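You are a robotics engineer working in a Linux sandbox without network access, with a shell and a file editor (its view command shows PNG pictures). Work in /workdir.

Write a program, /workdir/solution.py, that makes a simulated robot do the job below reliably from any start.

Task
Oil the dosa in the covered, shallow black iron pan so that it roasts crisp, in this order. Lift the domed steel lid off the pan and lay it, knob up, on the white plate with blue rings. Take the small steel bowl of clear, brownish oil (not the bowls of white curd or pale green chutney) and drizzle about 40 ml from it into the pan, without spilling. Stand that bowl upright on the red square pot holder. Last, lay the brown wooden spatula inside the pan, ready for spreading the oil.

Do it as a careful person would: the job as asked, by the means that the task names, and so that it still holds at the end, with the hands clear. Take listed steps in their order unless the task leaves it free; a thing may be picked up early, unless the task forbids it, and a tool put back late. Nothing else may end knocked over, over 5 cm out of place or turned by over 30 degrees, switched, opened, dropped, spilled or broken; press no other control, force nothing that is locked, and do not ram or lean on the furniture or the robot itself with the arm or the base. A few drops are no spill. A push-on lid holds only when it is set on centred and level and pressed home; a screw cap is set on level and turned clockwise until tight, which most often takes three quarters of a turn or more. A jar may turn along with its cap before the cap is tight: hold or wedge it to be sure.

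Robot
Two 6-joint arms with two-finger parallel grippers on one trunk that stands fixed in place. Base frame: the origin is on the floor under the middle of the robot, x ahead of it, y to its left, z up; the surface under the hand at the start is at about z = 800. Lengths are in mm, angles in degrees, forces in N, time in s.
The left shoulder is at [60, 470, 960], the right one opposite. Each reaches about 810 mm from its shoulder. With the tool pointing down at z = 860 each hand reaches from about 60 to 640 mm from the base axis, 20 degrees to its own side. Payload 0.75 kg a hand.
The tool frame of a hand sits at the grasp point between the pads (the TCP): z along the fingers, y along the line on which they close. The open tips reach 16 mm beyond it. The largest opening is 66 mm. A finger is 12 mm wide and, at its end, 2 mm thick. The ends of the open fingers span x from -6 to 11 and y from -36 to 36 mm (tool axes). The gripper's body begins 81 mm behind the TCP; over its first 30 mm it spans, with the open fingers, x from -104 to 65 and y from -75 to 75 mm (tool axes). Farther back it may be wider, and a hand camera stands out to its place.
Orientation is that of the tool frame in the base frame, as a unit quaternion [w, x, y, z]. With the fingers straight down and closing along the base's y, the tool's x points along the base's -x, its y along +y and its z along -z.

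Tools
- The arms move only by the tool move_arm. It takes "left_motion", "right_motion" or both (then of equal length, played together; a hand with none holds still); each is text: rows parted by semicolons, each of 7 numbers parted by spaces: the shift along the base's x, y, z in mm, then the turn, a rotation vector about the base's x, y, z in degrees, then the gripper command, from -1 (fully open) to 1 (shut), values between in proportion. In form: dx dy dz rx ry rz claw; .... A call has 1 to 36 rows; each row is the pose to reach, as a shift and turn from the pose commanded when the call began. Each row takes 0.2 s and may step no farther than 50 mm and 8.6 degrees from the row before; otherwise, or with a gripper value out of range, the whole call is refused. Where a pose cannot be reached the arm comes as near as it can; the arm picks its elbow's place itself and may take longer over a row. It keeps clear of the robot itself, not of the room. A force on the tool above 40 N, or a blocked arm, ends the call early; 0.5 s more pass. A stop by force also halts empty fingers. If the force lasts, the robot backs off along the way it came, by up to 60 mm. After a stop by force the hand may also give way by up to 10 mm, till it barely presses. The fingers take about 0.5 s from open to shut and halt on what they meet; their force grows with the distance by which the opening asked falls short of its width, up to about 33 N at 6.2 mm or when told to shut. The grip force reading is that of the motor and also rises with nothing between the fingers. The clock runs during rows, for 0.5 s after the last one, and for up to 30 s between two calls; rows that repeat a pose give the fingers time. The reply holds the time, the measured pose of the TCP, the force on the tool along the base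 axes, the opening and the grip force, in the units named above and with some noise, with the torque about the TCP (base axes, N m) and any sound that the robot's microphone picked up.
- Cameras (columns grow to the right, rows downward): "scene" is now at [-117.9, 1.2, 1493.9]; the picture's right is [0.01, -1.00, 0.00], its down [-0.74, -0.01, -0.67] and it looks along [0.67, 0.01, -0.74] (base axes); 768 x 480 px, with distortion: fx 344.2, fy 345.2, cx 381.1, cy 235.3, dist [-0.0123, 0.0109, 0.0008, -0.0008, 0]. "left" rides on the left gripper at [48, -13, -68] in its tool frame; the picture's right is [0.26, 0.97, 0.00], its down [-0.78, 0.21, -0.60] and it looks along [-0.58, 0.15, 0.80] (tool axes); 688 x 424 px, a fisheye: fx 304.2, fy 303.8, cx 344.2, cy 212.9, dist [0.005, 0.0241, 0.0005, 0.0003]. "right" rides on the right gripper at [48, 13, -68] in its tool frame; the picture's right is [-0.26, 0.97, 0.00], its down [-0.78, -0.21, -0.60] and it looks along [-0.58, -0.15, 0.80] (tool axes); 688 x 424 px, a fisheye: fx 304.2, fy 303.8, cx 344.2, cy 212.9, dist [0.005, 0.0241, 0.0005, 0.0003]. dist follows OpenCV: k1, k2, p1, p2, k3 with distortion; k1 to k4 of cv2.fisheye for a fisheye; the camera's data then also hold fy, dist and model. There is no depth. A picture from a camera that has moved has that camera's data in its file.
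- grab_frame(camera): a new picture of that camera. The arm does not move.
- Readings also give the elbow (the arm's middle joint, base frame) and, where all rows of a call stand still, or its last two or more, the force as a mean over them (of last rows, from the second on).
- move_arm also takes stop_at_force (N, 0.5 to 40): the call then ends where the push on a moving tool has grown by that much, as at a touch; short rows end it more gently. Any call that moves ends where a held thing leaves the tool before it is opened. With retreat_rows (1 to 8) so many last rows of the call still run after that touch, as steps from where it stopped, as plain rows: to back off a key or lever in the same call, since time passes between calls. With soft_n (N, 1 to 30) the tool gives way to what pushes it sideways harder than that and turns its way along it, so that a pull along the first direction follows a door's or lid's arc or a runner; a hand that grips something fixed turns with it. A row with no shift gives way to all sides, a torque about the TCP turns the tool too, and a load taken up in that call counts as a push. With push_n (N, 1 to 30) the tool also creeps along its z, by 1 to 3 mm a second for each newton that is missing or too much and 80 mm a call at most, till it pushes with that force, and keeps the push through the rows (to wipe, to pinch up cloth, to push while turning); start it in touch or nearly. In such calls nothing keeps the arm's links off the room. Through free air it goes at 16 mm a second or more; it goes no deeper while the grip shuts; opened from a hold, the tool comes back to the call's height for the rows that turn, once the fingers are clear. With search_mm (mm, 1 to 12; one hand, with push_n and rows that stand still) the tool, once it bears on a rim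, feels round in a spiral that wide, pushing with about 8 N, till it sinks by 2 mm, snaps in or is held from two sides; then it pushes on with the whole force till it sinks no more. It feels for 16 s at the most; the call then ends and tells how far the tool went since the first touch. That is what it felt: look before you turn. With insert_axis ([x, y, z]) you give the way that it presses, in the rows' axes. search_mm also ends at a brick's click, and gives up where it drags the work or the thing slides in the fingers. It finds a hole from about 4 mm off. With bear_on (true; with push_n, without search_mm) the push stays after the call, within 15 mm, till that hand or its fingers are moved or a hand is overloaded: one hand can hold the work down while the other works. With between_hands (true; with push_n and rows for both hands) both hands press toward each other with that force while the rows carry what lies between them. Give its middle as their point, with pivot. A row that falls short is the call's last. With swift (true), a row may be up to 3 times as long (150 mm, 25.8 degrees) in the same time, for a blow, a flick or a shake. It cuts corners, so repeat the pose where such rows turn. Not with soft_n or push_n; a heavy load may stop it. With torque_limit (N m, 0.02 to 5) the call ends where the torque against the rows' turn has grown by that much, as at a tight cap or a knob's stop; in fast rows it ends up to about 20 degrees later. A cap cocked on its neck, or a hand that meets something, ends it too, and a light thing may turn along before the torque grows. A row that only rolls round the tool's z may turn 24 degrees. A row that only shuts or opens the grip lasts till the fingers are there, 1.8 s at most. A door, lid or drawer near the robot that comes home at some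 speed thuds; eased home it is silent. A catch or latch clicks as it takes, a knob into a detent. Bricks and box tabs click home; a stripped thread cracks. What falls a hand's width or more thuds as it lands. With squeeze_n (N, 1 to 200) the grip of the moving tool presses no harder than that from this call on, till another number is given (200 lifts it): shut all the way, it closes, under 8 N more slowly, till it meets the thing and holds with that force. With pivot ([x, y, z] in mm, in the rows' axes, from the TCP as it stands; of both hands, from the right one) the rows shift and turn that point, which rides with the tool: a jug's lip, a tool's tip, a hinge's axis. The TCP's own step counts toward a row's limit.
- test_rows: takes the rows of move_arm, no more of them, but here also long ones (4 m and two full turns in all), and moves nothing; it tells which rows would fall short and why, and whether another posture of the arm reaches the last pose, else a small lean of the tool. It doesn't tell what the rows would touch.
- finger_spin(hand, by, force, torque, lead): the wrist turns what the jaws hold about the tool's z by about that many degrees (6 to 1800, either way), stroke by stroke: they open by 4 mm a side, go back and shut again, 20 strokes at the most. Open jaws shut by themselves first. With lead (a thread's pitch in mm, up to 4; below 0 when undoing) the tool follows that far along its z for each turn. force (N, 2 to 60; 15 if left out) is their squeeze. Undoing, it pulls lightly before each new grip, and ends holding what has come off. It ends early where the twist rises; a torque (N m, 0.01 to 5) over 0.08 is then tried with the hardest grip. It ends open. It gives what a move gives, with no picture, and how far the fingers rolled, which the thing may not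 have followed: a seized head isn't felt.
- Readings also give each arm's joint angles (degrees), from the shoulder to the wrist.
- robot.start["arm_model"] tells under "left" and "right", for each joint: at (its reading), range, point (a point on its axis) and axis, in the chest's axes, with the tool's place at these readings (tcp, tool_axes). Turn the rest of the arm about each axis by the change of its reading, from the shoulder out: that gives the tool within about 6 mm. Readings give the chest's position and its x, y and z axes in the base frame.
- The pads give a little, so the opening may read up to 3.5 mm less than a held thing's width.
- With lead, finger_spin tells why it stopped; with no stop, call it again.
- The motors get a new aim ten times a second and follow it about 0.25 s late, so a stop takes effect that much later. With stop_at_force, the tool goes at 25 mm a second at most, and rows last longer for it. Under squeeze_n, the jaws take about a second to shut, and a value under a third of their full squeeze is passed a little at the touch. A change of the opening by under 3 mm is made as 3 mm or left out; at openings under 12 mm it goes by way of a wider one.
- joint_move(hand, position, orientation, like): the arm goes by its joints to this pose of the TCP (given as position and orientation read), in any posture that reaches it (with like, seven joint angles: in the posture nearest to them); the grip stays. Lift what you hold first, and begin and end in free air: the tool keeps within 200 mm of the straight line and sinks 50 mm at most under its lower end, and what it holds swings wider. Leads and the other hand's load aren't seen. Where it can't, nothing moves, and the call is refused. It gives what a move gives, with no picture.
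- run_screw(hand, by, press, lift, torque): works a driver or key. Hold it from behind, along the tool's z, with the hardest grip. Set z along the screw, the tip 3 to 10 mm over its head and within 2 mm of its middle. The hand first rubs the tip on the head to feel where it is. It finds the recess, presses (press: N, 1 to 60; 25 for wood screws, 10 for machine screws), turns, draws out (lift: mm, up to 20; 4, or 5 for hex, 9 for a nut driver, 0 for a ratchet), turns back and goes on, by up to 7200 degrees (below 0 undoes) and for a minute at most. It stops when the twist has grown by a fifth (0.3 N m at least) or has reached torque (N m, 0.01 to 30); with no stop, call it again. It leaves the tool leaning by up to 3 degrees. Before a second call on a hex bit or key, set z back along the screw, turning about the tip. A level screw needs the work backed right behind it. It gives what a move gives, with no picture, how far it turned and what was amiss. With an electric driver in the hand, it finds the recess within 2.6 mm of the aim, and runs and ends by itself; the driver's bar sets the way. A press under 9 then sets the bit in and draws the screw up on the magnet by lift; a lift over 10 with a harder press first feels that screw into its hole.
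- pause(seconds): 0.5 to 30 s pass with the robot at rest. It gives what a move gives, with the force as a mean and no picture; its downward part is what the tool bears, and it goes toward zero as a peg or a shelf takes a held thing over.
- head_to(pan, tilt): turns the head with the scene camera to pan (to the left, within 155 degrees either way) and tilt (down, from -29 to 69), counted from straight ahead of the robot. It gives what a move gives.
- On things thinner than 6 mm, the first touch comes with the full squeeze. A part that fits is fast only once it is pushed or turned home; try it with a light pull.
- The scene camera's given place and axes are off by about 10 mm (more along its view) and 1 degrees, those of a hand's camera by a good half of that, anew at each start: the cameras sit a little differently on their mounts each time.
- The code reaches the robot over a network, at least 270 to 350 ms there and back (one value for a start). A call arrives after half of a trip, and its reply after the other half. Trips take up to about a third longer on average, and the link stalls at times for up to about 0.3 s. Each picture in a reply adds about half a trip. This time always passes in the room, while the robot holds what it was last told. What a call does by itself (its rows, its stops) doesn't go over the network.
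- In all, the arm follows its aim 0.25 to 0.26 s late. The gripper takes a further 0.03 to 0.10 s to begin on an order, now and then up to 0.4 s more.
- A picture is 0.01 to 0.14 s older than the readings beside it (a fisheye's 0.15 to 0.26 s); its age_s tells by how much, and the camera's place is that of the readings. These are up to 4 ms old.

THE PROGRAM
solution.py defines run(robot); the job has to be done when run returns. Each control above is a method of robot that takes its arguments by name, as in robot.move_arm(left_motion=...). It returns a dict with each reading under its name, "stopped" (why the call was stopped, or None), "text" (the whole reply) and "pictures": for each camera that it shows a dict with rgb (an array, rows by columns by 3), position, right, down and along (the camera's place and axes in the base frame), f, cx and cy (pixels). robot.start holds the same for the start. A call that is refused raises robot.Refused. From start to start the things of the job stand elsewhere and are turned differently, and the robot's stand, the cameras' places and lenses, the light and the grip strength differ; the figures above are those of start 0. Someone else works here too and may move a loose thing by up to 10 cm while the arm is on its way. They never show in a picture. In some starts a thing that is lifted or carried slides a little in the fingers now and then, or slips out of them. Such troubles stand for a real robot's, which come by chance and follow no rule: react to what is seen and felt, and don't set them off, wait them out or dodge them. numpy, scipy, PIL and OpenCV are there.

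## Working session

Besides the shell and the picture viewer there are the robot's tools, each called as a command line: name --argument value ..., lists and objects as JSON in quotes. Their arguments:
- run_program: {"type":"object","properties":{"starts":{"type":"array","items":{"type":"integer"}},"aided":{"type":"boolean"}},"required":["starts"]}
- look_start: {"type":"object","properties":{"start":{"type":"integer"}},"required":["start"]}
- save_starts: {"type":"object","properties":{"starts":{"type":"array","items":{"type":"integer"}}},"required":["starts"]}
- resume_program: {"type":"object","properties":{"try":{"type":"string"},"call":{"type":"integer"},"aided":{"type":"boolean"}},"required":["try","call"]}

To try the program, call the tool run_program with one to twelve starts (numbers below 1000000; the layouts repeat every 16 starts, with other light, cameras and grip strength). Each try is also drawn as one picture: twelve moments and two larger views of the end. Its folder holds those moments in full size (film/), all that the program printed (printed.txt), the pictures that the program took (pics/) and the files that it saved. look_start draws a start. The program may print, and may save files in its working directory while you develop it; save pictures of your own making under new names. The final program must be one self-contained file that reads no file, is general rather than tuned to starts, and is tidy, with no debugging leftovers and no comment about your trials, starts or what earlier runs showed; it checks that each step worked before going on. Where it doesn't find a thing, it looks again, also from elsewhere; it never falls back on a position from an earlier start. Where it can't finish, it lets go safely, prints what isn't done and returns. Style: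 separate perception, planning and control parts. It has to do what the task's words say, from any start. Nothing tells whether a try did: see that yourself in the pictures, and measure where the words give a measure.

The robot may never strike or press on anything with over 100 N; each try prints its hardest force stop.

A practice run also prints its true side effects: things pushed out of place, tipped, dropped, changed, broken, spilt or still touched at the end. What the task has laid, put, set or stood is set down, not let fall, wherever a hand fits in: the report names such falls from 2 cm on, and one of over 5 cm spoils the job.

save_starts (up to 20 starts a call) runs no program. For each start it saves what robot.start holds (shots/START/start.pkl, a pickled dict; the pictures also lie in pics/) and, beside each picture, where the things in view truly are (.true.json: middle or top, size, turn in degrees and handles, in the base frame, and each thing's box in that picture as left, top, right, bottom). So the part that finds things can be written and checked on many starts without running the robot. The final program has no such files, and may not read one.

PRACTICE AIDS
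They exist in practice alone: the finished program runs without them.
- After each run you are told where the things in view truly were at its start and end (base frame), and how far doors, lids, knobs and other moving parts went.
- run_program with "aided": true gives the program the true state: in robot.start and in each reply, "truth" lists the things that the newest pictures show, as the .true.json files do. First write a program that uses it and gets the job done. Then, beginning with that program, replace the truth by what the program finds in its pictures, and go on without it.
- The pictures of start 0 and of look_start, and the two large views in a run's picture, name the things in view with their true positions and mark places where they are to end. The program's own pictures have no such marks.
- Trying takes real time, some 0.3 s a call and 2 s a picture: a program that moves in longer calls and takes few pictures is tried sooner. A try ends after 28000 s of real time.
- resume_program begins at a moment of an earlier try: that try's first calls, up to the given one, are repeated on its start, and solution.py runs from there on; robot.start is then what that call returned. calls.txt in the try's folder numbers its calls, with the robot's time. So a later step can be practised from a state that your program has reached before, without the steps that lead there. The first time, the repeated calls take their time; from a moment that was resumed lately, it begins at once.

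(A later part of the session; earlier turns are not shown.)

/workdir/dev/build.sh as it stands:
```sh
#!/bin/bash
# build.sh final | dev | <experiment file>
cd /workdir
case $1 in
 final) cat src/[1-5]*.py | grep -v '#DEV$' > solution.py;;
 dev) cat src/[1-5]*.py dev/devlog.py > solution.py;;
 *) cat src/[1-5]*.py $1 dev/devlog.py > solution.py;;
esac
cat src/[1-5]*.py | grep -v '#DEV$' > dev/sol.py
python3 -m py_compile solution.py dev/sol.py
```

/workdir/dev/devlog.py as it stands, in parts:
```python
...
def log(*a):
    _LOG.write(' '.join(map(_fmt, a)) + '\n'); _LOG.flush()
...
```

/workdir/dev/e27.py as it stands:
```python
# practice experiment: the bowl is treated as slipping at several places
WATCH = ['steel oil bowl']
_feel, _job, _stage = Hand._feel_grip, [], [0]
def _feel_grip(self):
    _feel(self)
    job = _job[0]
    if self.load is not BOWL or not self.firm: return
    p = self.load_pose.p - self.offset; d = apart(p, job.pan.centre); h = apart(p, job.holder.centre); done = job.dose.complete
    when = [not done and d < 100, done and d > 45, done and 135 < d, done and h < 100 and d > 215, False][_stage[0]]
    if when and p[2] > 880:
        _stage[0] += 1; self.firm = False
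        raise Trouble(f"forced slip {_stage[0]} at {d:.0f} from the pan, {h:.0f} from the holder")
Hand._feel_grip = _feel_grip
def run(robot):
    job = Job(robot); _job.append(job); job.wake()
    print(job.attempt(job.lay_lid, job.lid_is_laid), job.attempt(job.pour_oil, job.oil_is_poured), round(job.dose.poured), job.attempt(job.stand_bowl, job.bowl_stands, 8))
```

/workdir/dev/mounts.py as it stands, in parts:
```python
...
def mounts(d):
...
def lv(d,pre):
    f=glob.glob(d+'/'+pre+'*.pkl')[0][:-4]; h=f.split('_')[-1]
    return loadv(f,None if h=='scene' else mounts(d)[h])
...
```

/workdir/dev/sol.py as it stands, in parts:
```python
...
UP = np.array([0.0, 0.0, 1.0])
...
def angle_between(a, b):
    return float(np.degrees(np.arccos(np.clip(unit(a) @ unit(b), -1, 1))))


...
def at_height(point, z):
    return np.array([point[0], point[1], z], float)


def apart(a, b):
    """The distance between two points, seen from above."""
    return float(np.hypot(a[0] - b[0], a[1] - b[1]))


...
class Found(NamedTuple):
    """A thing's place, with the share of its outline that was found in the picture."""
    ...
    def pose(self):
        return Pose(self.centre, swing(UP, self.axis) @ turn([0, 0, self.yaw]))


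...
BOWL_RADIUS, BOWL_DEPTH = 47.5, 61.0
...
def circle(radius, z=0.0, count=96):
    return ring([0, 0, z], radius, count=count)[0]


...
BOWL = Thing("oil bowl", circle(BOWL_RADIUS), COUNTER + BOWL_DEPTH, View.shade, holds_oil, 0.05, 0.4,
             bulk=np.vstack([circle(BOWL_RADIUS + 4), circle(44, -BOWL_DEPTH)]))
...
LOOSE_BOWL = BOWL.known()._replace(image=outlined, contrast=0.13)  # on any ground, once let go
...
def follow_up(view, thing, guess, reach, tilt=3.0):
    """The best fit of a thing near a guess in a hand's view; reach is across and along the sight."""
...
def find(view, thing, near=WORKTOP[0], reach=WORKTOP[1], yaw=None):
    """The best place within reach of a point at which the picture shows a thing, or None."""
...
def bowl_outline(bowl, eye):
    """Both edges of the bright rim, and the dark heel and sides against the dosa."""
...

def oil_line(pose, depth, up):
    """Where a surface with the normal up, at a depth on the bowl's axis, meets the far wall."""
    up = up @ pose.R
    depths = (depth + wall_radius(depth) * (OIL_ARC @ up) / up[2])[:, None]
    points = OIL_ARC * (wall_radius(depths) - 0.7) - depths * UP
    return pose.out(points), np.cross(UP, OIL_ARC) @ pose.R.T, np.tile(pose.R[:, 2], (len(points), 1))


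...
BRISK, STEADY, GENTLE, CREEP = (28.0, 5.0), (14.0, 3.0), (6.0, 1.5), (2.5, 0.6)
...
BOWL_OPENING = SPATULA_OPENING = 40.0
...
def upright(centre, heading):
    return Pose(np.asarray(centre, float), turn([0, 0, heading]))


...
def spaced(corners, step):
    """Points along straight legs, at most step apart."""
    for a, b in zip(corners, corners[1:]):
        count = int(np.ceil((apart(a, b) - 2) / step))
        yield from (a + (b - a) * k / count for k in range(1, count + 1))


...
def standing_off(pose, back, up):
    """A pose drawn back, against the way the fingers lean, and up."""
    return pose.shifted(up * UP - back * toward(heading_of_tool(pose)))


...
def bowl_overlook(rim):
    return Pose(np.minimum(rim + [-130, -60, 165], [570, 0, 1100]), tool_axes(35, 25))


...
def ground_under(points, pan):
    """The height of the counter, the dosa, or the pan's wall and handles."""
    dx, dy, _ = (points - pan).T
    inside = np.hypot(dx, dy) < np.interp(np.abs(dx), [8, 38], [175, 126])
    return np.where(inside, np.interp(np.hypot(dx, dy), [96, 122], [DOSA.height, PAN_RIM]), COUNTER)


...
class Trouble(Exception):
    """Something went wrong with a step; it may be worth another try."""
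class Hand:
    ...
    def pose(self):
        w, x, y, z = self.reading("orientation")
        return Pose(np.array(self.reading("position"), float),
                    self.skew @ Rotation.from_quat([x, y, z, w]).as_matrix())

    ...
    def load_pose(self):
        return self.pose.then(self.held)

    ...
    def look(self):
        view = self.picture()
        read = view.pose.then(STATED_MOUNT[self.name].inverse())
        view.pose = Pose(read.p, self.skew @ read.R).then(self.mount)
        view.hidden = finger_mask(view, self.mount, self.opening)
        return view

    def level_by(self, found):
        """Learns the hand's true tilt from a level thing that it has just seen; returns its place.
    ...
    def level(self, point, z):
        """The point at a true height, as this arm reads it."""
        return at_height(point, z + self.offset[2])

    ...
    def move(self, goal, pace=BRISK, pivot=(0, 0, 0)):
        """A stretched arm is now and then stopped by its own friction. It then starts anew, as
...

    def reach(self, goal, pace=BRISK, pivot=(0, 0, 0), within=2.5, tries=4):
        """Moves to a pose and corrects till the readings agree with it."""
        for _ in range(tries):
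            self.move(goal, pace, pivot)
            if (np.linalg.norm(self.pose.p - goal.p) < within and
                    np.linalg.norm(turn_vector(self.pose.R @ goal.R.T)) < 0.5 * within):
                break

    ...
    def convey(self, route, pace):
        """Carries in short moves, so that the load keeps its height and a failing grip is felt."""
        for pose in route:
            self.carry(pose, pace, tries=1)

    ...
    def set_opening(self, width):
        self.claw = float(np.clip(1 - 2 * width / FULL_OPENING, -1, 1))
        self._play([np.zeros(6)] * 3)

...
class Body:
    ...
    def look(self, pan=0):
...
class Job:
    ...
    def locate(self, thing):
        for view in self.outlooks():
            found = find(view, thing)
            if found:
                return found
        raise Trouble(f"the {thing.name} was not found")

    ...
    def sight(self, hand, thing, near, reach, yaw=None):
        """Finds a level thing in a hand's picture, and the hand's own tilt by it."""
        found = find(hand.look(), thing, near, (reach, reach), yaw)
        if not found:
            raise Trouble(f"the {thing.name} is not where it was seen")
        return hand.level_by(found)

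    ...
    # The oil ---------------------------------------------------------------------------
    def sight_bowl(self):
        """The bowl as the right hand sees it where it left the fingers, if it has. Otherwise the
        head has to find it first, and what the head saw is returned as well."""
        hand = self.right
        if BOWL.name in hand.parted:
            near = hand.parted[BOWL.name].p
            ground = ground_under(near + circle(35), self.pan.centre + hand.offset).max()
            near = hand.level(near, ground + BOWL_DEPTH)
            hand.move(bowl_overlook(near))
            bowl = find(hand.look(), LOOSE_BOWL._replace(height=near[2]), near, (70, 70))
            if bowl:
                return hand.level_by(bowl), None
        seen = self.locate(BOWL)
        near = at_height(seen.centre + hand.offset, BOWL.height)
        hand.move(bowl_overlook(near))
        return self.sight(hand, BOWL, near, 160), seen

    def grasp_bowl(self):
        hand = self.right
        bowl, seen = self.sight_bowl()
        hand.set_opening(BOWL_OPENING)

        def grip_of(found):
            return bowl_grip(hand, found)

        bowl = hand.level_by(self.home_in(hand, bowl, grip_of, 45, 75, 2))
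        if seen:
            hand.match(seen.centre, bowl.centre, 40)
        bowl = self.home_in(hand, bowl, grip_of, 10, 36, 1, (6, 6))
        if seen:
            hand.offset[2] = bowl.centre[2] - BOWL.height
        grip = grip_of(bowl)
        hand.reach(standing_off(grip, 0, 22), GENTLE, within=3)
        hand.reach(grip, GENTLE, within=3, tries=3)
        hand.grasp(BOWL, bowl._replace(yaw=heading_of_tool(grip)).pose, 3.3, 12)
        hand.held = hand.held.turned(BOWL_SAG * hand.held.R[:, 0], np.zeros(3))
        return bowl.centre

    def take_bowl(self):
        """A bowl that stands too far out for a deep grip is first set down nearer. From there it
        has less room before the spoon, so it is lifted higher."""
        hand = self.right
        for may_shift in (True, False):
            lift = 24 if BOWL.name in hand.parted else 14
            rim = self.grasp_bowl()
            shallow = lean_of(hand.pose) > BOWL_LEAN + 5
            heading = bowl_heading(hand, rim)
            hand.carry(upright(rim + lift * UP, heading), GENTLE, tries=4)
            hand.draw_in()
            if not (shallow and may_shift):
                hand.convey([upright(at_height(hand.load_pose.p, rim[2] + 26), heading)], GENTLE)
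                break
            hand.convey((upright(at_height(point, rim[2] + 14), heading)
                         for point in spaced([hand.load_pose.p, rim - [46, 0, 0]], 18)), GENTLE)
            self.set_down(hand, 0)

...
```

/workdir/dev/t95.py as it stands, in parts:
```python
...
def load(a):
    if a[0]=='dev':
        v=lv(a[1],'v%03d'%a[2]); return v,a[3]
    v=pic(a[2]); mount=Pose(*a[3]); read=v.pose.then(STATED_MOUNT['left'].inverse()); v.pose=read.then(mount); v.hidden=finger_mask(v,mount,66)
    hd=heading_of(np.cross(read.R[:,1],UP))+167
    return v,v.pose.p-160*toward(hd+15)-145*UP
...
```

```bash
cd /workdir; grep -A1 "MOVED .* steel oil" runs/02[1-9]*/log.txt runs/03*/log.txt | grep -v "^--" | awk '/MOVED/{m=$0; next} {match($0,/ w [0-9.]+/); print substr(m,6,110), substr($0,RSTART,RLENGTH)}' | cut -c1-140 | head -50
```

```text
024_start48/log.txt:MOVED 53 steel oil bowl [738.0, -116.0, 831.0] [731.0, -117.0, 831.0] -90.0 -102.0  w 8.4
024_start48/log.txt:MOVED 96 steel oil bowl [692.0, -105.0, 831.0] [685.0, -106.0, 831.0] -88.0 -98.0  w 7.7
024_start51/log.txt:MOVED 52 steel oil bowl [688.0, -166.0, 831.0] [680.0, -167.0, 831.0] -90.0 -102.0  w 7.9
024_start55/log.txt:MOVED 59 steel oil bowl [688.0, -166.0, 831.0] [681.0, -166.0, 831.0] -90.0 -98.0  w 7.3
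024_start56/log.txt:MOVED 52 steel oil bowl [688.0, -166.0, 831.0] [681.0, -167.0, 831.0] -90.0 -99.0  w 7.4
024_start58/log.txt:MOVED 54 steel oil bowl [688.0, -166.0, 831.0] [680.0, -168.0, 831.0] -90.0 -104.0  w 7.6
024_start59/log.txt:MOVED 55 steel oil bowl [688.0, -116.0, 831.0] [679.0, -117.0, 831.0] -90.0 -101.0  w 8.0
024_start59/log.txt:MOVED 89 steel oil bowl [696.0, -109.0, 831.0] [689.0, -111.0, 831.0] -84.0 -99.0  w 7.2
031_start1004/log.txt:MOVED 54 steel oil bowl [688.0, -166.0, 831.0] [682.0, -167.0, 831.0] -90.0 -99.0  w 7.8
031_start1007/log.txt:MOVED 55 steel oil bowl [688.0, -116.0, 831.0] [678.0, -117.0, 831.0] -90.0 -104.0  w 7.8
031_start1008/log.txt:MOVED 103 steel oil bowl [701.0, -110.0, 831.0] [694.0, -110.0, 831.0] -90.0 -98.0  w 7.8
031_start1015/log.txt:MOVED 55 steel oil bowl [688.0, -166.0, 831.0] [679.0, -167.0, 831.0] -90.0 -103.0  w 8.1
031_start1017/log.txt:MOVED 55 steel oil bowl [688.0, -166.0, 831.0] [679.0, -167.0, 831.0] -90.0 -102.0  w 8.0
031_start1026/log.txt:MOVED 59 steel oil bowl [738.0, -166.0, 831.0] [731.0, -166.0, 831.0] -90.0 -96.0  w 7.1
033_start2001/log.txt:MOVED 58 steel oil bowl [688.0, -216.0, 831.0] [681.0, -221.0, 831.0] -90.0 -102.0  w 8.1
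033_start2005/log.txt:MOVED 53 steel oil bowl [688.0, -166.0, 831.0] [680.0, -167.0, 831.0] -90.0 -101.0  w 7.7
033_start2009/log.txt:MOVED 55 steel oil bowl [688.0, -166.0, 831.0] [682.0, -167.0, 831.0] -90.0 -97.0  w 7.2
034_start2000/log.txt:MOVED 55 steel oil bowl [738.0, -116.0, 831.0] [732.0, -117.0, 832.0] -90.0 -101.0  w 8.4
034_start2000/log.txt:MOVED 98 steel oil bowl [693.0, -107.0, 831.0] [686.0, -109.0, 832.0] -87.0 -97.0  w 7.2
034_start2001/log.txt:MOVED 58 steel oil bowl [688.0, -216.0, 831.0] [682.0, -219.0, 831.0] -90.0 -100.0  w 7.8
035_start2000/log.txt:MOVED 55 steel oil bowl [738.0, -116.0, 831.0] [732.0, -115.0, 832.0] -90.0 -100.0  w 8.4
035_start2000/log.txt:MOVED 191 steel oil bowl [685.0, -136.0, 831.0] [677.0, -135.0, 831.0] -112.0 -119.0  w 6.8
035_start2000/log.txt:MOVED 390 steel oil bowl [514.0, -122.0, 831.0] [508.0, -128.0, 831.0] -100.0 -115.0  w 6.8
035_start2005/log.txt:MOVED 55 steel oil bowl [688.0, -166.0, 831.0] [681.0, -167.0, 831.0] -90.0 -99.0  w 7.8
035_start2005/log.txt:MOVED 220 steel oil bowl [466.0, -186.0, 831.0] [462.0, -194.0, 831.0] -88.0 -103.0  w 7.8
035_start2005/log.txt:MOVED 257 steel oil bowl [475.0, -188.0, 831.0] [470.0, -194.0, 832.0] -104.0 -116.0  w 6.7
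```

```bash
cd /workdir; cp -r src dev/src_ctx10_before; cat > /tmp/p.py <<'E'
import sys; sys.path.insert(0,'dev'); from sub import sub
sub('4_control.py','''    def reach(self, goal, pace=BRISK, pivot=(0, 0, 0), within=2.5, tries=4):
        """Moves to a pose and corrects till the readings agree with it."""
        for _ in range(tries):
            self.move(goal, pace, pivot)
''','''    def reach(self, goal, pace=BRISK, pivot=(0, 0, 0), within=2.5, tries=4, above=np.inf):
        """Moves to a pose and corrects till the readings agree with it. A hand that stays so far
        above it has landed on something, and is not pressed on."""
        for _ in range(tries):
            self.move(goal, pace, pivot)
            if self.pose.p[2] > goal.p[2] + above:
                raise Trouble(f"the {self.name} hand has landed on something")
''')
sub('5_job.py','''        hand.reach(standing_off(grip, 0, 22), GENTLE, within=3)
        hand.reach(grip, GENTLE, within=3, tries=3)
''','''        hand.set_opening(BOWL_OPENING - 10)  # the stove leaves the outer finger little room
        hand.reach(standing_off(grip, 0, 22), GENTLE, within=3, above=9)
        hand.reach(grip, GENTLE, within=3, tries=3, above=9)
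''')
sub('5_job.py','''            hand.convey((upright(at_height(point, rim[2] + 14), heading)
                         for point in spaced([hand.load_pose.p, rim - [46, 0, 0]], 18)), GENTLE)
''','''            hand.convey((upright(at_height(point, rim[2] + 14), heading)
                         for point in spaced([hand.load_pose.p, rim - [46, 12, 0]], 18)), GENTLE)
''')
sub('5_job.py','''    def sight_bowl(self):
        """The bowl as the right hand sees it where it left the fingers, if it has. Otherwise the
        head has to find it first, and what the head saw is returned as well."""
        hand = self.right
        if BOWL.name in hand.parted:
            near = hand.parted[BOWL.name].p
            ground = ground_under(near + circle(35), self.pan.centre + hand.offset).max()
            near = hand.level(near, ground + BOWL_DEPTH)
            hand.move(bowl_overlook(near))
            bowl = find(hand.look(), LOOSE_BOWL._replace(height=near[2]), near, (70, 70))
            log("sighted oil bowl", bowl)  #DEV
            if bowl:
                return hand.level_by(bowl), None
        seen = self.locate(BOWL)
        near = at_height(seen.centre + hand.offset, BOWL.height)
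        hand.move(bowl_overlook(near))
        return self.sight(hand, BOWL, near, 160), seen

    def grasp_bowl(self):
        hand = self.right
        bowl, seen = self.sight_bowl()
        hand.set_opening(BOWL_OPENING)
''','''    def sight_bowl_again(self):
        """The bowl where it left the fingers, or else where the head finds it."""
        hand, pan = self.right, self.pan.centre + self.right.offset
        for near in (hand.parted[BOWL.name].p, None):
            near = self.locate(BOWL).centre + hand.offset if near is None else near
            near = hand.level(near, ground_under(near + circle(35), pan).max() + BOWL_DEPTH)
            hand.move(bowl_overlook(near))
            bowl = find_loose_bowl(hand.look(), near, apart(near, pan) < 110)
            log("sighted oil bowl", bowl)  #DEV
            if bowl:
                return hand.level_by(bowl)
        raise Trouble("the oil bowl is not where it was seen")

    def grasp_bowl(self):
        hand = self.right
        if BOWL.name in hand.parted:
            seen, bowl = None, self.sight_bowl_again()
        else:
            seen = self.locate(BOWL)
            near = at_height(seen.centre + hand.offset, BOWL.height)
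            hand.move(bowl_overlook(near))
            bowl = self.sight(hand, BOWL, near, 160)
        hand.set_opening(BOWL_OPENING)
''')
sub('2c_oil.py','''def oil_line(pose, depth, up):''','''class WholeBowl(Thing):
    """On the light dosa, the bowl's dark wall and heel show better than its rim alone."""

    def edges(self, pose, eye=None):
        return bowl_outline(Found(pose.p, pose.R[:, 2], 0.0), eye)


def find_loose_bowl(view, near, in_pan):
    """The bowl, in a hand's view, near the point at which it was let go; or None."""
    if not in_pan:
        return find(view, LOOSE_BOWL._replace(height=near[2]), near, (70, 70))
    bowl = follow_up(view, WholeBowl(*BOWL._replace(contrast=0.04)), Found(near, UP, 0.0), (40, 28))
    return bowl if bowl.support > 0.6 else None


def oil_line(pose, depth, up):''')
E
python3 /tmp/p.py; dev/build.sh final; cp dev/final_a.py solution.py
cat > dev/t109.py <<'E'
from mounts import *
from sol import *
from multiprocessing import Pool
R=pickle.load(open('/tmp/loose.pkl','rb'))
def job(r):
    (d,n,kind,c),(ref,ax,sup)=r
    mounts(d); v=lv(d,'v%03d'%n)
    rng=np.random.default_rng(n); out=[]
    for k in range(3):
        near=ref+rng.uniform(-1,1,3)*[28,28,10]
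        a=find_loose_bowl(v,near,True)
        out+=['%.2f e%4.1f t%4.1f |'%(a.support,np.linalg.norm(a.centre-ref),angle_between(a.axis,ax)) if a else 'none |']
    for off in ([95,0,0],[0,95,0],[-70,-70,0]):
        a=follow_up(v, WholeBowl(*BOWL._replace(contrast=0.04)), Found(ref+off, UP, 0.0), (40, 28)); out+=['false %.2f'%a.support]
    return '%s %3d %s z%.0f d%3.0f ref %.2f '%(d[-4:],n,kind[:4],c[2],np.linalg.norm(ref-v.pose.p),sup)+' '.join(out)
if __name__=='__main__':
    with Pool(2) as p: print('\n'.join(p.map(job,[r for r in R if r[0][2]=='sighted' and abs(r[0][3][2]-867)<2],2)))
E
PYTHONPATH=dev:$PYTHONPATH OMP_NUM_THREADS=1 python3 dev/t109.py
```

```text
2000 219 sigh z867 d296 ref 0.85 0.86 e 0.3 t 0.0 | 0.86 e 0.1 t 0.0 | 0.86 e 0.2 t 0.0 | false 0.37 false 0.47 false 0.36
2000 223 sigh z867 d296 ref 0.84 0.83 e 0.2 t 0.1 | 0.83 e 0.1 t 0.1 | 0.83 e 0.1 t 0.1 | false 0.37 false 0.41 false 0.30
2000 319 sigh z867 d302 ref 0.80 0.81 e 1.1 t 0.3 | 0.81 e 0.8 t 0.3 | 0.81 e 0.9 t 0.3 | false 0.36 false 0.44 false 0.26
2000 323 sigh z867 d296 ref 0.81 0.79 e 0.6 t 0.6 | 0.79 e 0.6 t 0.7 | 0.79 e 0.6 t 0.6 | false 0.35 false 0.50 false 0.39
2000 330 sigh z867 d300 ref 0.84 0.83 e 0.3 t 0.1 | 0.83 e 0.2 t 0.1 | 0.83 e 0.2 t 0.1 | false 0.33 false 0.36 false 0.35
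2000 340 sigh z867 d306 ref 0.81 0.82 e 0.6 t 0.0 | 0.82 e 0.5 t 0.0 | 0.82 e 0.6 t 0.1 | false 0.31 false 0.38 false 0.35
2001  90 sigh z867 d296 ref 0.80 0.80 e 0.2 t 0.2 | 0.80 e 0.1 t 0.2 | 0.80 e 0.2 t 0.2 | false 0.31 false 0.40 false 0.40
2001 184 sigh z867 d293 ref 0.68 0.69 e 0.5 t 0.0 | 0.70 e 0.1 t 0.1 | 0.70 e 0.1 t 0.0 | false 0.43 false 0.26 false 0.46
2001 192 sigh z867 d292 ref 0.75 0.75 e 0.3 t 0.0 | 0.75 e 0.4 t 0.0 | 0.75 e 0.3 t 0.0 | false 0.45 false 0.27 false 0.45
2001 200 sigh z867 d292 ref 0.72 0.73 e 0.1 t 0.1 | 0.73 e 0.1 t 0.1 | 0.73 e 0.1 t 0.1 | false 0.42 false 0.30 false 0.41
2001 208 sigh z867 d292 ref 0.74 0.75 e 0.2 t 0.0 | 0.75 e 0.2 t 0.0 | 0.75 e 0.3 t 0.0 | false 0.45 false 0.33 false 0.40
2001 217 sigh z867 d291 ref 0.72 0.73 e 0.3 t 0.0 | 0.73 e 0.1 t 0.1 | 0.73 e 0.2 t 0.0 | false 0.46 false 0.38 false 0.44
2001 225 sigh z867 d291 ref 0.73 0.73 e 0.6 t 0.2 | 0.73 e 0.4 t 0.1 | 0.73 e 0.3 t 0.2 | false 0.44 false 0.25 false 0.55
2001 233 sigh z867 d290 ref 0.74 0.75 e 0.0 t 0.0 | 0.75 e 0.4 t 0.1 | 0.75 e 0.2 t 0.1 | false 0.38 false 0.27 false 0.44
2001 241 sigh z867 d290 ref 0.76 0.76 e 0.0 t 0.1 | 0.76 e 0.3 t 0.1 | 0.76 e 0.3 t 0.1 | false 0.41 false 0.36 false 0.39
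2001 250 sigh z867 d292 ref 0.72 0.74 e 0.6 t 0.1 | 0.72 e 0.1 t 0.3 | 0.72 e 0.3 t 0.2 | false 0.44 false 0.28 false 0.49
2001 257 sigh z867 d291 ref 0.70 0.71 e 0.1 t 0.2 | 0.71 e 0.2 t 0.2 | 0.71 e 1.0 t 0.1 | false 0.42 false 0.30 false 0.46
2001 264 sigh z867 d293 ref 0.71 0.72 e 0.2 t 0.1 | 0.72 e 0.4 t 0.1 | 0.72 e 0.0 t 0.1 | false 0.43 false 0.24 false 0.43
2005  89 sigh z867 d300 ref 0.88 0.87 e 0.1 t 0.0 | 0.87 e 0.1 t 0.0 | 0.88 e 0.2 t 0.1 | false 0.35 false 0.39 false 0.39
2005 168 sigh z867 d297 ref 0.72 0.74 e 0.4 t 0.1 | 0.74 e 0.4 t 0.0 | 0.74 e 0.4 t 0.1 | false 0.42 false 0.32 false 0.40
```

```bash
cd /workdir; python3 - <<'E'
import sys; sys.path.insert(0,'dev'); from sub import sub
sub('2c_oil.py','WholeBowl(*BOWL._replace(contrast=0.04))','WholeBowl(*BOWL)')
E
dev/build.sh dev/e27.py
```

```text
(no output)
```

run_program --starts '[2001,2000]' --aided true

```text
start 2001: the program ran to its end; ended at 646 s after 341 calls; force stops 0; side effects: pot holder was pushed out of place; picture: runs/036_start2001/film.png
truly, at the start (base frame, mm): steel pan lid middle [400.0, -50.0, 852.0], turned -90.0 degrees; dinner plate middle [380.0, 270.0, 812.0], turned -90.0 degrees; steel oil bowl middle [688.0, -216.0, 831.0], turned -90.0 degrees; iron dosa pan middle [400.0, -50.0, 813.0], turned -90.0 degrees; pot holder middle [411.0, -423.0, 806.0], turned -96.0 degrees; wooden spatula middle [234.0, -386.0, 807.0], turned 90.0 degrees; oil spoon middle [565.0, -250.0, 807.0], turned 82.0 degrees; lid middle [722.0, -313.0, 940.0], turned -72.0 degrees; right burner knob middle [588.0, -24.0, 881.0], turned to 0.0 degrees (shut 0.0, open 170.0); oil jar middle [722.0, -313.0, 874.0], turned -72.0 degrees; black pepper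 jar middle [780.0, -445.0, 1045.0], turned 180.0 degrees; lid middle [765.0, -445.0, 957.0], turned 180.0 degrees; middle burner knob middle [588.0, 207.0, 881.0], turned to 0.0 degrees (shut 0.0, open 170.0); turmeric jar middle [765.0, -445.0, 923.0], turned 180.0 degrees; spice rack middle [778.0, -443.0, 951.0], turned -90.0 degrees; lid middle [786.0, -362.0, 913.0], turned -90.0 degrees
truly, at the end (base frame, mm): steel pan lid middle [383.0, 270.0, 851.0], turned -92.0 degrees; dinner plate middle [380.0, 271.0, 812.0], turned -91.0 degrees; steel oil bowl middle [435.0, -530.0, 841.0], turned -158.0 degrees; iron dosa pan middle [400.0, -50.0, 813.0], turned -90.0 degrees; pot holder middle [440.0, -529.0, 806.0], turned -87.0 degrees; wooden spatula middle [234.0, -386.0, 807.0], turned 90.0 degrees; iron turner middle [260.0, 441.0, 804.0], turned -90.0 degrees; left burner knob middle [588.0, 433.0, 881.0], turned to 0.0 degrees (shut 0.0, open 170.0); lid middle [690.0, -445.0, 1079.0], turned 180.0 degrees; paprika jar middle [690.0, -445.0, 1045.0], turned 180.0 degrees; lid middle [685.0, -445.0, 957.0], turned 180.0 degrees; cinnamon jar middle [685.0, -445.0, 923.0], turned 180.0 degrees; dish cloth middle [303.0, -753.0, 801.0], its own corners [[224.0, -668.0, 801.0], [219.0, -827.0, 801.0], [378.0, -834.0, 801.0], [383.0, -675.0, 801.0]], 100% lying open
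truly, parts that move: right burner knob turns from 0 (shut) to 170 (open) degrees: 0 at the start, 0 to 0 on the way, 0 at the end; middle burner knob turns from 0 (shut) to 170 (open) degrees: 0 at the start, 0 to 0 on the way, 0 at the end; left burner knob turns from 0 (shut) to 170 (open) degrees: 0 at the start, 0 to 0 on the way, 0 at the end; top right drawers drawer slides from 0 (shut) to 475 (open) mm: 0 at the start, 0 to 0 on the way, 0 at the end; kitchen scale tare button slides from 0 (shut) to 2 (open) mm: -0 at the start, -0 to -0 on the way, -0 at the end
Trouble: forced slip 1 at 98 from the pan, 320 from the holder.
Trouble: forced slip 2 at 52 from the pan, 324 from the holder.
Trouble: forced slip 3 at 141 from the pan, 233 from the holder.
Trouble: forced slip 4 at 287 from the pan, 94 from the holder.
The step did not hold; doing it again.
True True 39 True

start 2000: the program ran to its end; ended at 455 s after 225 calls; force stops 4, the hardest at 40 N; side effects: none; picture: runs/036_start2000/film.png
truly, at the start (base frame, mm): steel pan lid middle [450.0, 50.0, 852.0], turned -90.0 degrees; dinner plate middle [430.0, 370.0, 812.0], turned -90.0 degrees; steel oil bowl middle [738.0, -116.0, 831.0], turned -90.0 degrees; iron dosa pan middle [450.0, 50.0, 813.0], turned -90.0 degrees; pot holder middle [478.0, -285.0, 806.0], turned 89.0 degrees; wooden spatula middle [303.0, -297.0, 807.0], turned -121.0 degrees; oil spoon middle [615.0, -150.0, 807.0], turned 82.0 degrees; lid middle [771.0, -213.0, 940.0], turned -72.0 degrees; right burner knob middle [638.0, 75.0, 881.0], turned to 0.0 degrees (shut 0.0, open 170.0); oil jar middle [771.0, -213.0, 874.0], turned -72.0 degrees
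truly, at the end (base frame, mm): steel pan lid middle [432.0, 368.0, 851.0], turned -92.0 degrees; dinner plate middle [431.0, 372.0, 812.0], turned -92.0 degrees; steel oil bowl middle [489.0, -290.0, 841.0], turned -85.0 degrees; iron dosa pan middle [450.0, 50.0, 813.0], turned -90.0 degrees; pot holder middle [478.0, -285.0, 806.0], turned 89.0 degrees; wooden spatula middle [303.0, -297.0, 807.0], turned -121.0 degrees; iron turner middle [310.0, 541.0, 804.0], turned -90.0 degrees; dish cloth middle [353.0, -653.0, 801.0], its own corners [[274.0, -568.0, 801.0], [269.0, -727.0, 801.0], [428.0, -735.0, 801.0], [433.0, -575.0, 801.0]], 100% lying open; left burner knob middle [638.0, 533.0, 881.0], turned to 0.0 degrees (shut 0.0, open 170.0); middle burner knob middle [638.0, 307.0, 881.0], turned to 0.0 degrees (shut 0.0, open 170.0); lid middle [740.0, -345.0, 1079.0], turned 180.0 degrees
truly, parts that move: right burner knob turns from 0 (shut) to 170 (open) degrees: 0 at the start, 0 to 0 on the way, 0 at the end; left burner knob turns from 0 (shut) to 170 (open) degrees: 0 at the start, 0 to 0 on the way, 0 at the end; middle burner knob turns from 0 (shut) to 170 (open) degrees: 0 at the start, 0 to 0 on the way, 0 at the end; left pot cupboard door turns from 0 (shut) to 108 (open) degrees: 0 at the start, 0 to 0 on the way, 0 at the end
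Trouble: forced slip 1 at 94 from the pan, 263 from the holder.
Trouble: the oil bowl is not where it was seen.
Trouble: the oil bowl is not where it was seen.
Trouble: the oil bowl is not where it was seen.
Trouble: the oil bowl is not where it was seen.
Trouble: the oil bowl is not where it was seen.
Trouble: the oil bowl is not where it was seen.
True False 0 True
```

```bash
cd /workdir; grep -n "MOVED\|TROUBLE\|lies\|followed pot" runs/036_start2001/log.txt | cut -c1-170; echo; grep -n "TROUBLE\|sighted oil\|homing oil\|MOVED" -B1 runs/036_start2000/log.txt | grep -v "^--" | cut -c1-150 | tail -62
```

```text
55:lies lid's knob <[398.5 259.  880.5] tilt [-0. -0.] sup 0.81 yaw 0> 2.46
79:MOVED 59 steel oil bowl [688.0, -216.0, 831.0] [681.0, -218.0, 831.0] -90.0 -99.0
102:TROUBLE forced slip 1 at 98 from the pan, 320 from the holder
226:followed pot holder <[ 421.2 -433.   807. ] tilt [-0.   0.1] sup 1.00 yaw 84>
231:TROUBLE forced slip 2 at 52 from the pan, 324 from the holder
248:followed pot holder <[ 420.6 -432.8  807. ] tilt [0.  0.2] sup 1.00 yaw 84>
277:TROUBLE forced slip 3 at 141 from the pan, 233 from the holder
307:followed pot holder <[ 420.6 -432.8  807. ] tilt [0.  0.2] sup 1.00 yaw 84>
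339:TROUBLE forced slip 4 at 287 from the pan, 94 from the holder
363:followed pot holder <[ 420.8 -433.5  807. ] tilt [0. 0.] sup 0.86 yaw 84>
387:MOVED 277 pot holder [411.0, -423.0, 806.0] [415.0, -432.0, 806.0] -96.0 -91.0
390:MOVED 278 pot holder [415.0, -432.0, 806.0] [425.0, -447.0, 806.0] -91.0 -88.0
393:MOVED 279 pot holder [425.0, -447.0, 806.0] [434.0, -470.0, 806.0] -88.0 -85.0
395:MOVED 280 pot holder [434.0, -470.0, 806.0] [435.0, -497.0, 806.0] -85.0 -89.0
397:MOVED 281 pot holder [435.0, -497.0, 806.0] [437.0, -519.0, 806.0] -89.0 -89.0
402:followed pot holder None
404:MOVED 284 pot holder [437.0, -520.0, 806.0] [439.0, -526.0, 806.0] -89.0 -88.0
421:followed pot holder <[ 450.4 -542.4  807. ] tilt [-0.1  0. ] sup 1.00 yaw 3>
422:lies oil bowl <[ 403.8 -422.4  873. ] tilt [-0.1  0.1] sup 0.88 yaw 0> 128.7
424:followed pot holder <[ 450.3 -542.6  807. ] tilt [-0.1  0. ] sup 0.79 yaw 3>
455:followed pot holder <[ 448.7 -540.9  807. ] tilt [-0.   0.1] sup 1.00 yaw 2>
460:followed pot holder <[ 448.8 -541.   807. ] tilt [-0.  0.] sup 1.00 yaw 2>
465:followed pot holder <[ 448.4 -541.4  807. ] tilt [-0.  0.] sup 1.00 yaw 1>
472:followed pot holder <[ 448.5 -541.   807. ] tilt [0. 0.] sup 1.00 yaw 2>
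488:followed pot holder <[ 449.8 -541.3  807. ] tilt [0.  0.1] sup 1.00 yaw 3>
489:lies oil bowl <[ 452.9 -539.7  873. ] tilt [-0.2  0.2] sup 0.90 yaw 0> 3.86

62-  #47 pic right ('steel oil', [738.0, -116.0, 831.0], 0)
63:sighted oil bowl <[ 737.1 -127.9  862.7] tilt [-1.9  2. ] sup 0.96 yaw 0>
66-  #50 pic right ('steel oil', [738.0, -116.0, 831.0], 0)
67:homing oil bowl <[ 726.6 -103.1  853.5] tilt [ 2.2 -0.9] sup 0.93 yaw 0>
69-  #52 pic right ('steel oil', [738.0, -116.0, 831.0], 0)
70:homing oil bowl <[ 725.7 -101.1  854.1] tilt [ 2.2 -1.1] sup 0.99 yaw 0>
72-  #54 pic right ('steel oil', [738.0, -116.0, 831.0], 0)
73:homing oil bowl <[ 730.  -101.9  856.2] tilt [ 0. -0.] sup 0.87 yaw 0>
129-  #95 pic right ('steel oil', [689.0, -118.0, 831.0], 0)
130:sighted oil bowl <[ 686.3 -126.6  867.1] tilt [-3.   1.1] sup 1.00 yaw 0>
133-  #98 pic right ('steel oil', [689.0, -118.0, 831.0], 0)
134:homing oil bowl <[ 677.1 -109.1  856.3] tilt [ 1.9 -0.8] sup 0.94 yaw 0>
136-  #100 pic right ('steel oil', [689.0, -118.0, 831.0], 0)
137:homing oil bowl <[ 677.6 -108.1  855.9] tilt [ 1.9 -0.8] sup 0.91 yaw 0>
139-  #102 pic right ('steel oil', [689.0, -118.0, 831.0], 0)
140:homing oil bowl <[ 681.8 -108.4  857.6] tilt [0.  0.1] sup 0.74 yaw 0>
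144-  # TILT 106 1
145:MOVED 106 steel oil bowl [689.0, -118.0, 831.0] [682.0, -121.0, 832.0] -86.0 -96.0
171-  #123 move r 6 t 232.1 [451.5, 10.4, 886.2] hd 59.3 lean 44.5 yz -8.7 F [-11.7, -17.0, -0.5] w 4.9 32.7 q [51, 34, 85, -1, 16, -11]  stops so far
172:TROUBLE forced slip 1 at 94 from the pan, 263 from the holder
190-  #138 pic right ('steel oil', [454.0, 16.0, 837.0], 0)
191:sighted oil bowl <[457.7  15.7 877.7] tilt [-2.3 -0.6] sup 0.83 yaw 0>
194-  #141 pic right ('steel oil', [454.0, 16.0, 837.0], 0)
195:homing oil bowl <[440.3  21.8 862.3] tilt [2.6 1.1] sup 0.64 yaw 0>
196:TROUBLE the oil bowl is not where it was seen
201-  #145 pic right ('steel oil', [454.0, 16.0, 837.0], 0)
202:sighted oil bowl <[451.6  15.7 871.7] tilt [-0.  -0.2] sup 0.84 yaw 0>
205-  #148 pic right ('steel oil', [454.0, 16.0, 837.0], 0)
206:homing oil bowl <[440.4  22.1 861.7] tilt [2.4 1. ] sup 0.65 yaw 0>
207:TROUBLE the oil bowl is not where it was seen
212-  #152 pic right ('steel oil', [454.0, 16.0, 837.0], 0)
213:sighted oil bowl <[451.6  15.3 871.1] tilt [-0.1  0.1] sup 0.85 yaw 0>
217-  #156 pic right ('steel oil', [454.0, 16.0, 837.0], 0)
218:homing oil bowl <[440.6  21.8 862.7] tilt [3.1 0.9] sup 0.65 yaw 0>
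219:TROUBLE the oil bowl is not where it was seen
224-  #160 pic right ('steel oil', [454.0, 16.0, 837.0], 0)
225:sighted oil bowl <[451.5  15.2 871. ] tilt [-0.  -0.3] sup 0.82 yaw 0>
228-  #163 pic right ('steel oil', [454.0, 16.0, 837.0], 0)
229:homing oil bowl <[439.9  21.2 862. ] tilt [3.  1.4] sup 0.63 yaw 0>
230:TROUBLE the oil bowl is not where it was seen
235-  #167 pic right ('steel oil', [454.0, 16.0, 837.0], 0)
236:sighted oil bowl <[451.4  14.7 870.6] tilt [0.1 0. ] sup 0.84 yaw 0>
239-  #170 pic right ('steel oil', [454.0, 16.0, 837.0], 0)
240:homing oil bowl <[440.   21.3 862. ] tilt [2.8 1.3] sup 0.64 yaw 0>
241:TROUBLE the oil bowl is not where it was seen
246-  #174 pic right ('steel oil', [454.0, 16.0, 837.0], 0)
247:sighted oil bowl <[451.4  14.9 871.2] tilt [-0.1  0.2] sup 0.83 yaw 0>
250-  #177 pic right ('steel oil', [454.0, 16.0, 837.0], 0)
251:homing oil bowl <[440.   21.5 862.1] tilt [2.8 1.1] sup 0.62 yaw 0>
252:TROUBLE the oil bowl is not where it was seen
257-  #181 pic right ('steel oil', [454.0, 16.0, 837.0], 0)
258:sighted oil bowl <[451.3  15.  871.2] tilt [ 0.2 -0.4] sup 0.80 yaw 0>
261-  #184 pic right ('steel oil', [454.0, 16.0, 837.0], 0)
262:homing oil bowl <[440.1  20.9 861.8] tilt [2.9 1.5] sup 0.68 yaw 0>
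264-  #186 pic right ('steel oil', [454.0, 16.0, 837.0], 0)
265:homing oil bowl <[440.2  21.5 861. ] tilt [3.  1.3] sup 0.68 yaw 0>
267-  #188 pic right ('steel oil', [454.0, 16.0, 837.0], 0)
268:homing oil bowl <[442.3  23.6 862. ] tilt [3.2 0.9] sup 0.60 yaw 0>
```

```bash
cd /workdir; sed -n 330,415p runs/036_start2001/log.txt | cut -c1-150
```

```text
  #234 move r 2 t 470.1 [280.5, -222.6, 885.3] hd 75.4 lean 46.9 yz -6.7 F [2.3, 3.6, -10.5] w 5.1 32.6 q [33, -6, 150, 100, 26, -137] 
  # TILT 235 3
  #235 move r 6 t 472.2 [290.4, -240.6, 897.2] hd 71.6 lean 47.8 yz -6.8 F [11.6, 8.0, -8.6] w 4.8 32.7 q [29, -10, 151, 96, 26, -132] 
  # TILT 236 2
  #236 move r 6 t 474.3 [297.3, -261.0, 892.5] hd 68.0 lean 47.0 yz -6.5 F [10.9, 7.3, -9.1] w 4.8 32.5 q [26, -11, 153, 96, 26, -133] 
  # TILT 237 3
  #237 move r 6 t 476.3 [306.8, -281.3, 887.9] hd 63.6 lean 47.3 yz -6.7 F [3.8, -1.4, 2.3] w 4.8 32.8 q [21, -11, 155, 100, 26, -137] 
  #238 move r 5 t 478.2 [314.5, -299.6, 884.1] hd 60.4 lean 47.0 yz -6.5 F [-0.3, 2.5, 3.8] w 4.8 33.8 q [17, -10, 155, 101, 27, -138] 
  #239 move r 6 t 480.2 [323.9, -318.8, 882.9] hd 56.2 lean 46.8 yz -6.2 F [10.8, 4.0, -5.8] w 4.8 33.1 q [13, -10, 156, 101, 27, -138] 
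TROUBLE forced slip 4 at 287 from the pan, 94 from the holder
  #240 move r 5 t 482.1 [318.3, -299.1, 882.3] hd 56.1 lean 46.9 yz -6.6 F [-2.8, -3.5, 2.1] w 4.8 32.9 q [20, -10, 156, 110, 23, -142] 
  #241 move r 5 t 484.0 [313.2, -280.0, 881.7] hd 56.2 lean 46.7 yz -6.0 F [-8.6, -7.7, 2.1] w 4.8 33.4 q [26, -10, 155, 117, 20, -144] 
  #242 move r 3 t 485.5 [314.7, -280.1, 875.5] hd 55.8 lean 46.8 yz -6.5 F [1.1, 0.7, 5.5] w 4.8 33.3 q [26, -8, 155, 123, 20, -151] 
  #243 move r 2 t 486.7 [314.5, -280.0, 873.9] hd 55.9 lean 46.7 yz -6.4 F [-0.9, 0.1, 6.4] w 5.1 32.9 q [26, -8, 155, 124, 21, -152] 
  #244 move r 2 t 488.0 [314.8, -279.8, 872.7] hd 55.9 lean 46.7 yz -6.4 F [-0.1, 0.4, 5.4] w 4.8 33.1 q [26, -7, 155, 125, 21, -153] 
  #245 move r 2 t 489.3 [314.5, -279.5, 871.1] hd 56.0 lean 46.7 yz -6.4 F [0.2, 0.5, 5.4] w 4.8 33.3 q [26, -7, 156, 127, 21, -154] 
  #246 move r 2 t 490.5 [314.4, -279.3, 870.3] hd 55.9 lean 46.6 yz -6.5 F [0.3, 0.5, 6.0] w 4.8 33.1 q [26, -6, 156, 127, 21, -155] 
  #247 move r 2 t 491.8 [314.0, -279.4, 868.5] hd 56.0 lean 46.5 yz -6.3 F [-0.8, -0.1, 5.7] w 4.8 32.4 q [26, -6, 156, 128, 22, -156] 
  #248 move r 2 t 493.0 [314.3, -279.1, 867.0] hd 55.9 lean 46.6 yz -6.3 F [1.1, 0.3, 6.3] w 4.8 33.0 q [26, -6, 156, 129, 22, -157] 
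  #249 move r 2 t 494.3 [314.1, -278.7, 866.0] hd 56.1 lean 46.7 yz -6.3 F [0.4, 2.6, 6.4] w 4.8 33.0 q [26, -5, 156, 130, 22, -157] 
  #250 move r 2 t 495.6 [313.9, -279.0, 864.8] hd 56.3 lean 46.6 yz -6.4 F [-0.9, 2.0, 6.4] w 4.8 32.4 q [26, -5, 156, 130, 22, -158] 
  #251 move r 2 t 496.8 [314.6, -279.5, 863.8] hd 56.0 lean 46.7 yz -6.4 F [1.0, 1.5, 6.1] w 4.8 33.2 q [26, -5, 156, 131, 23, -159] 
  #252 move r 2 t 498.1 [314.3, -279.6, 862.1] hd 55.9 lean 46.6 yz -6.3 F [-0.6, -0.6, 5.7] w 4.8 32.6 q [26, -4, 156, 132, 23, -160] 
  #253 move r 2 t 499.3 [314.4, -279.5, 861.6] hd 56.1 lean 46.7 yz -6.4 F [-0.4, -0.5, 7.9] w 4.8 32.4 q [26, -4, 156, 132, 23, -160] 
  #254 move r 2 t 500.6 [314.3, -279.1, 860.9] hd 56.4 lean 46.9 yz -6.7 F [0.4, 1.0, 9.9] w 4.8 33.3 q [26, -4, 156, 133, 24, -162] 
  #255 move r 2 t 501.9 [314.7, -278.7, 860.5] hd 56.1 lean 47.2 yz -6.9 F [-0.5, 0.2, 12.4] w 4.8 33.2 q [26, -4, 156, 134, 24, -163] 
  # TILT 256 2
  #256 move r 2 t 503.1 [313.6, -278.3, 860.1] hd 57.1 lean 46.9 yz -7.0 F [-0.6, 1.4, 0.3] w 5.1 33.1 q [26, -4, 156, 133, 24, -162] 
  # TILT 257 0
  #257 move r 3 t 504.8 [312.3, -278.3, 859.5] hd 56.7 lean 46.7 yz -6.2 F [-3.2, 0.7, 2.4] w 39.0 0.1 q [26, -4, 156, 132, 24, -161] 
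  #258 move r 10 t 507.6 [312.5, -278.4, 908.9] hd 56.8 lean 46.5 yz -6.1 F [1.0, -1.2, -7.8] w 39.0 0.1 q [26, -16, 153, 92, 18, -118] 
  #259 move r 14 t 511.3 [307.0, -457.4, 1122.6] hd -0.1 lean 19.3 yz 0.2 F [-7.6, 1.2, -10.8] w 66.0 0.0 q [4, -33, 110, -1, 84, 4] 
  #260 pic scene ('steel oil', [348.0, -290.0, 831.0], 0)
followed pot holder <[ 420.8 -433.5  807. ] tilt [0. 0.] sup 0.86 yaw 84>
  #261 move r 9 t 515.3 [218.8, -363.1, 1032.5] hd 34.8 lean 25.8 yz 1.4 F [8.6, 1.9, 7.7] w 66.0 0.1 q [31, -51, 138, 3, 68, -4] 
  #262 pic right ('steel oil', [348.0, -290.0, 831.0], 0)
sighted oil bowl <[ 337.1 -289.4  868.7] tilt [-1.5 -1.3] sup 0.77 yaw 0>
  #263 move r 3 t 518.2 [218.2, -362.5, 1031.8] hd 34.8 lean 26.0 yz 1.3 F [8.4, 3.8, 7.4] w 39.9 0.0 q [31, -51, 138, 3, 67, -4] 
  #264 move r 14 t 522.0 [273.2, -320.5, 928.8] hd 66.0 lean 47.9 yz 0.7 F [-1.1, 3.0, 5.2] w 39.9 0.0 q [5, -25, 156, 66, 45, -108] 
  #265 pic right ('steel oil', [348.0, -290.0, 831.0], 0)
homing oil bowl <[ 351.1 -300.2  866. ] tilt [-0.3  1.3] sup 0.84 yaw 0>
  #266 move r 3 t 524.5 [287.8, -321.2, 932.1] hd 63.7 lean 48.0 yz 0.5 F [-11.6, -4.6, 0.6] w 39.9 0.1 q [5, -24, 154, 67, 44, -107] 
  #267 pic right ('steel oil', [348.0, -290.0, 831.0], 0)
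homing oil bowl <[ 351.2 -300.   866.1] tilt [-0.2  1.3] sup 0.84 yaw 0>
  #268 move r 5 t 527.5 [304.8, -291.1, 893.6] hd 63.1 lean 46.9 yz -0.3 F [-10.7, -4.6, 2.4] w 39.9 0.0 q [15, -11, 153, 86, 33, -123] 
  #269 pic right ('steel oil', [348.0, -290.0, 831.0], 0)
homing oil bowl <[ 351.6 -298.4  863.7] tilt [0.2 0.2] sup 0.66 yaw 0>
  #270 move r 3 t 529.9 [305.2, -290.7, 893.6] hd 63.3 lean 46.7 yz -0.4 F [-8.5, -2.7, 1.3] w 30.0 0.1 q [16, -11, 153, 86, 32, -122] 
  #271 move r 4 t 531.5 [308.7, -282.5, 880.1] hd 63.3 lean 46.9 yz -0.3 F [-8.7, -6.0, 3.3] w 30.0 0.0 q [17, -7, 153, 94, 32, -130] 
  #272 move r 5 t 533.4 [310.9, -280.7, 859.0] hd 63.3 lean 46.8 yz -0.6 F [1.8, -1.1, 6.8] w 30.0 0.1 q [18, -1, 153, 106, 32, -143] 
  #273 move r 3 t 535.0 [310.4, -279.4, 859.0] hd 63.7 lean 46.9 yz -1.3 F [2.6, -3.1, 3.6] w 7.2 33.1 q [18, -1, 153, 106, 32, -144] 
  # TILT 274 1
  #274 move r 6 t 537.1 [309.9, -280.0, 879.6] hd 63.1 lean 46.8 yz -7.0 F [11.6, 1.4, -10.9] w 6.0 32.7 q [22, -8, 154, 106, 26, -142] 
  # TILT 275 2
  #275 move r 3 t 538.6 [309.6, -280.3, 885.4] hd 63.8 lean 47.5 yz -8.5 F [14.8, 2.7, -9.7] w 6.0 32.9 q [22, -10, 155, 105, 25, -143] 
  #276 move r 5 t 540.5 [318.9, -300.5, 883.0] hd 59.3 lean 47.6 yz -8.6 F [10.8, 5.2, -7.1] w 6.0 32.9 q [18, -10, 156, 108, 25, -145] 
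  # TILT 277 13
MOVED 277 pot holder [411.0, -423.0, 806.0] [415.0, -432.0, 806.0] -96.0 -91.0
  #277 move r 5 t 542.3 [325.6, -317.8, 885.6] hd 56.2 lean 47.8 yz -8.4 F [7.0, 5.7, -5.8] w 4.5 32.6 q [14, -11, 156, 106, 26, -143] 
  # TILT 278 14
MOVED 278 pot holder [415.0, -432.0, 806.0] [425.0, -447.0, 806.0] -91.0 -88.0
  #278 move r 5 t 544.2 [336.2, -334.4, 885.9] hd 51.8 lean 48.2 yz -8.4 F [-1.2, 3.2, 8.3] w 4.5 32.7 q [11, -11, 156, 108, 26, -145] 
  # TILT 279 11
MOVED 279 pot holder [425.0, -447.0, 806.0] [434.0, -470.0, 806.0] -88.0 -85.0
  #279 move r 6 t 546.4 [343.4, -357.3, 883.2] hd 48.0 lean 47.4 yz -8.0 F [-2.8, 1.3, 2.6] w 4.8 32.8 q [6, -11, 156, 105, 26, -143] 
MOVED 280 pot holder [434.0, -470.0, 806.0] [435.0, -497.0, 806.0] -85.0 -89.0
  #280 move r 5 t 548.3 [353.4, -376.4, 882.1] hd 43.8 lean 47.5 yz -7.3 F [-9.2, 4.8, 8.2] w 4.8 32.7 q [2, -10, 156, 106, 26, -143] 
MOVED 281 pot holder [435.0, -497.0, 806.0] [437.0, -519.0, 806.0] -89.0 -89.0
  #281 move r 5 t 550.1 [360.5, -396.1, 882.6] hd 40.0 lean 47.0 yz -7.3 F [-9.3, 4.2, 2.9] w 4.8 33.1 q [-2, -10, 155, 104, 26, -141] 
  #282 move r 2 t 551.4 [362.7, -396.7, 883.5] hd 39.5 lean 47.5 yz -7.6 F [-10.3, -0.8, 6.0] w 4.5 33.2 q [-2, -10, 155, 106, 26, -143] 
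  #283 pic scene ('steel oil', [391.0, -414.0, 837.0], 11)
in hand <[ 353.2 -498.2  887.6] tilt [-0.  0.] sup 0.63 yaw 0> [ 391.9 -430.7  890.9] [-29.2   3.    3.4]
followed pot holder None
  # TILT 284 5
MOVED 284 pot holder [437.0, -520.0, 806.0] [439.0, -526.0, 806.0] -89.0 -88.0
  #284 move r 3 t 554.6 [364.1, -397.6, 875.1] hd 39.5 lean 47.8 yz -8.5 F [1.6, 1.3, 9.6] w 5.1 32.9 q [-2, -7, 156, 113, 27, -151] 
  # TILT 285 3
  #285 move r 2 t 555.8 [364.5, -397.5, 873.3] hd 39.4 lean 47.8 yz -8.5 F [0.3, 2.1, 8.4] w 5.1 32.9 q [-2, -7, 156, 114, 27, -152] 
  # TILT 286 2
  #286 move r 2 t 557.1 [363.9, -396.8, 871.2] hd 39.6 lean 47.7 yz -8.3 F [-0.3, 3.2, 11.3] w 5.1 33.1 q [-2, -6, 156, 115, 27, -153] 
  # TILT 287 1
  #287 move r 2 t 558.4 [364.2, -396.7, 870.6] hd 39.7 lean 47.8 yz -8.2 F [-0.5, 2.8, 10.4] w 5.4 33.1 q [-2, -6, 156, 116, 27, -154] 
  # TILT 288 0
  #288 move r 2 t 559.6 [364.5, -396.7, 870.2] hd 39.5 lean 47.9 yz -8.3 F [2.2, 1.9, 10.1] w 5.4 32.9 q [-2, -6, 156, 116, 27, -154] 
  #289 move r 2 t 560.9 [365.1, -396.8, 869.7] hd 39.5 lean 48.0 yz -8.3 F [-0.7, 1.8, 12.5] w 5.4 32.7 q [-2, -5, 156, 117, 28, -155] 
  #290 move r 2 t 562.1 [365.2, -396.8, 869.6] hd 39.6 lean 48.2 yz -8.5 F [-1.7, 3.6, 14.4] w 5.1 33.2 q [-2, -5, 156, 117, 28, -156] 
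```

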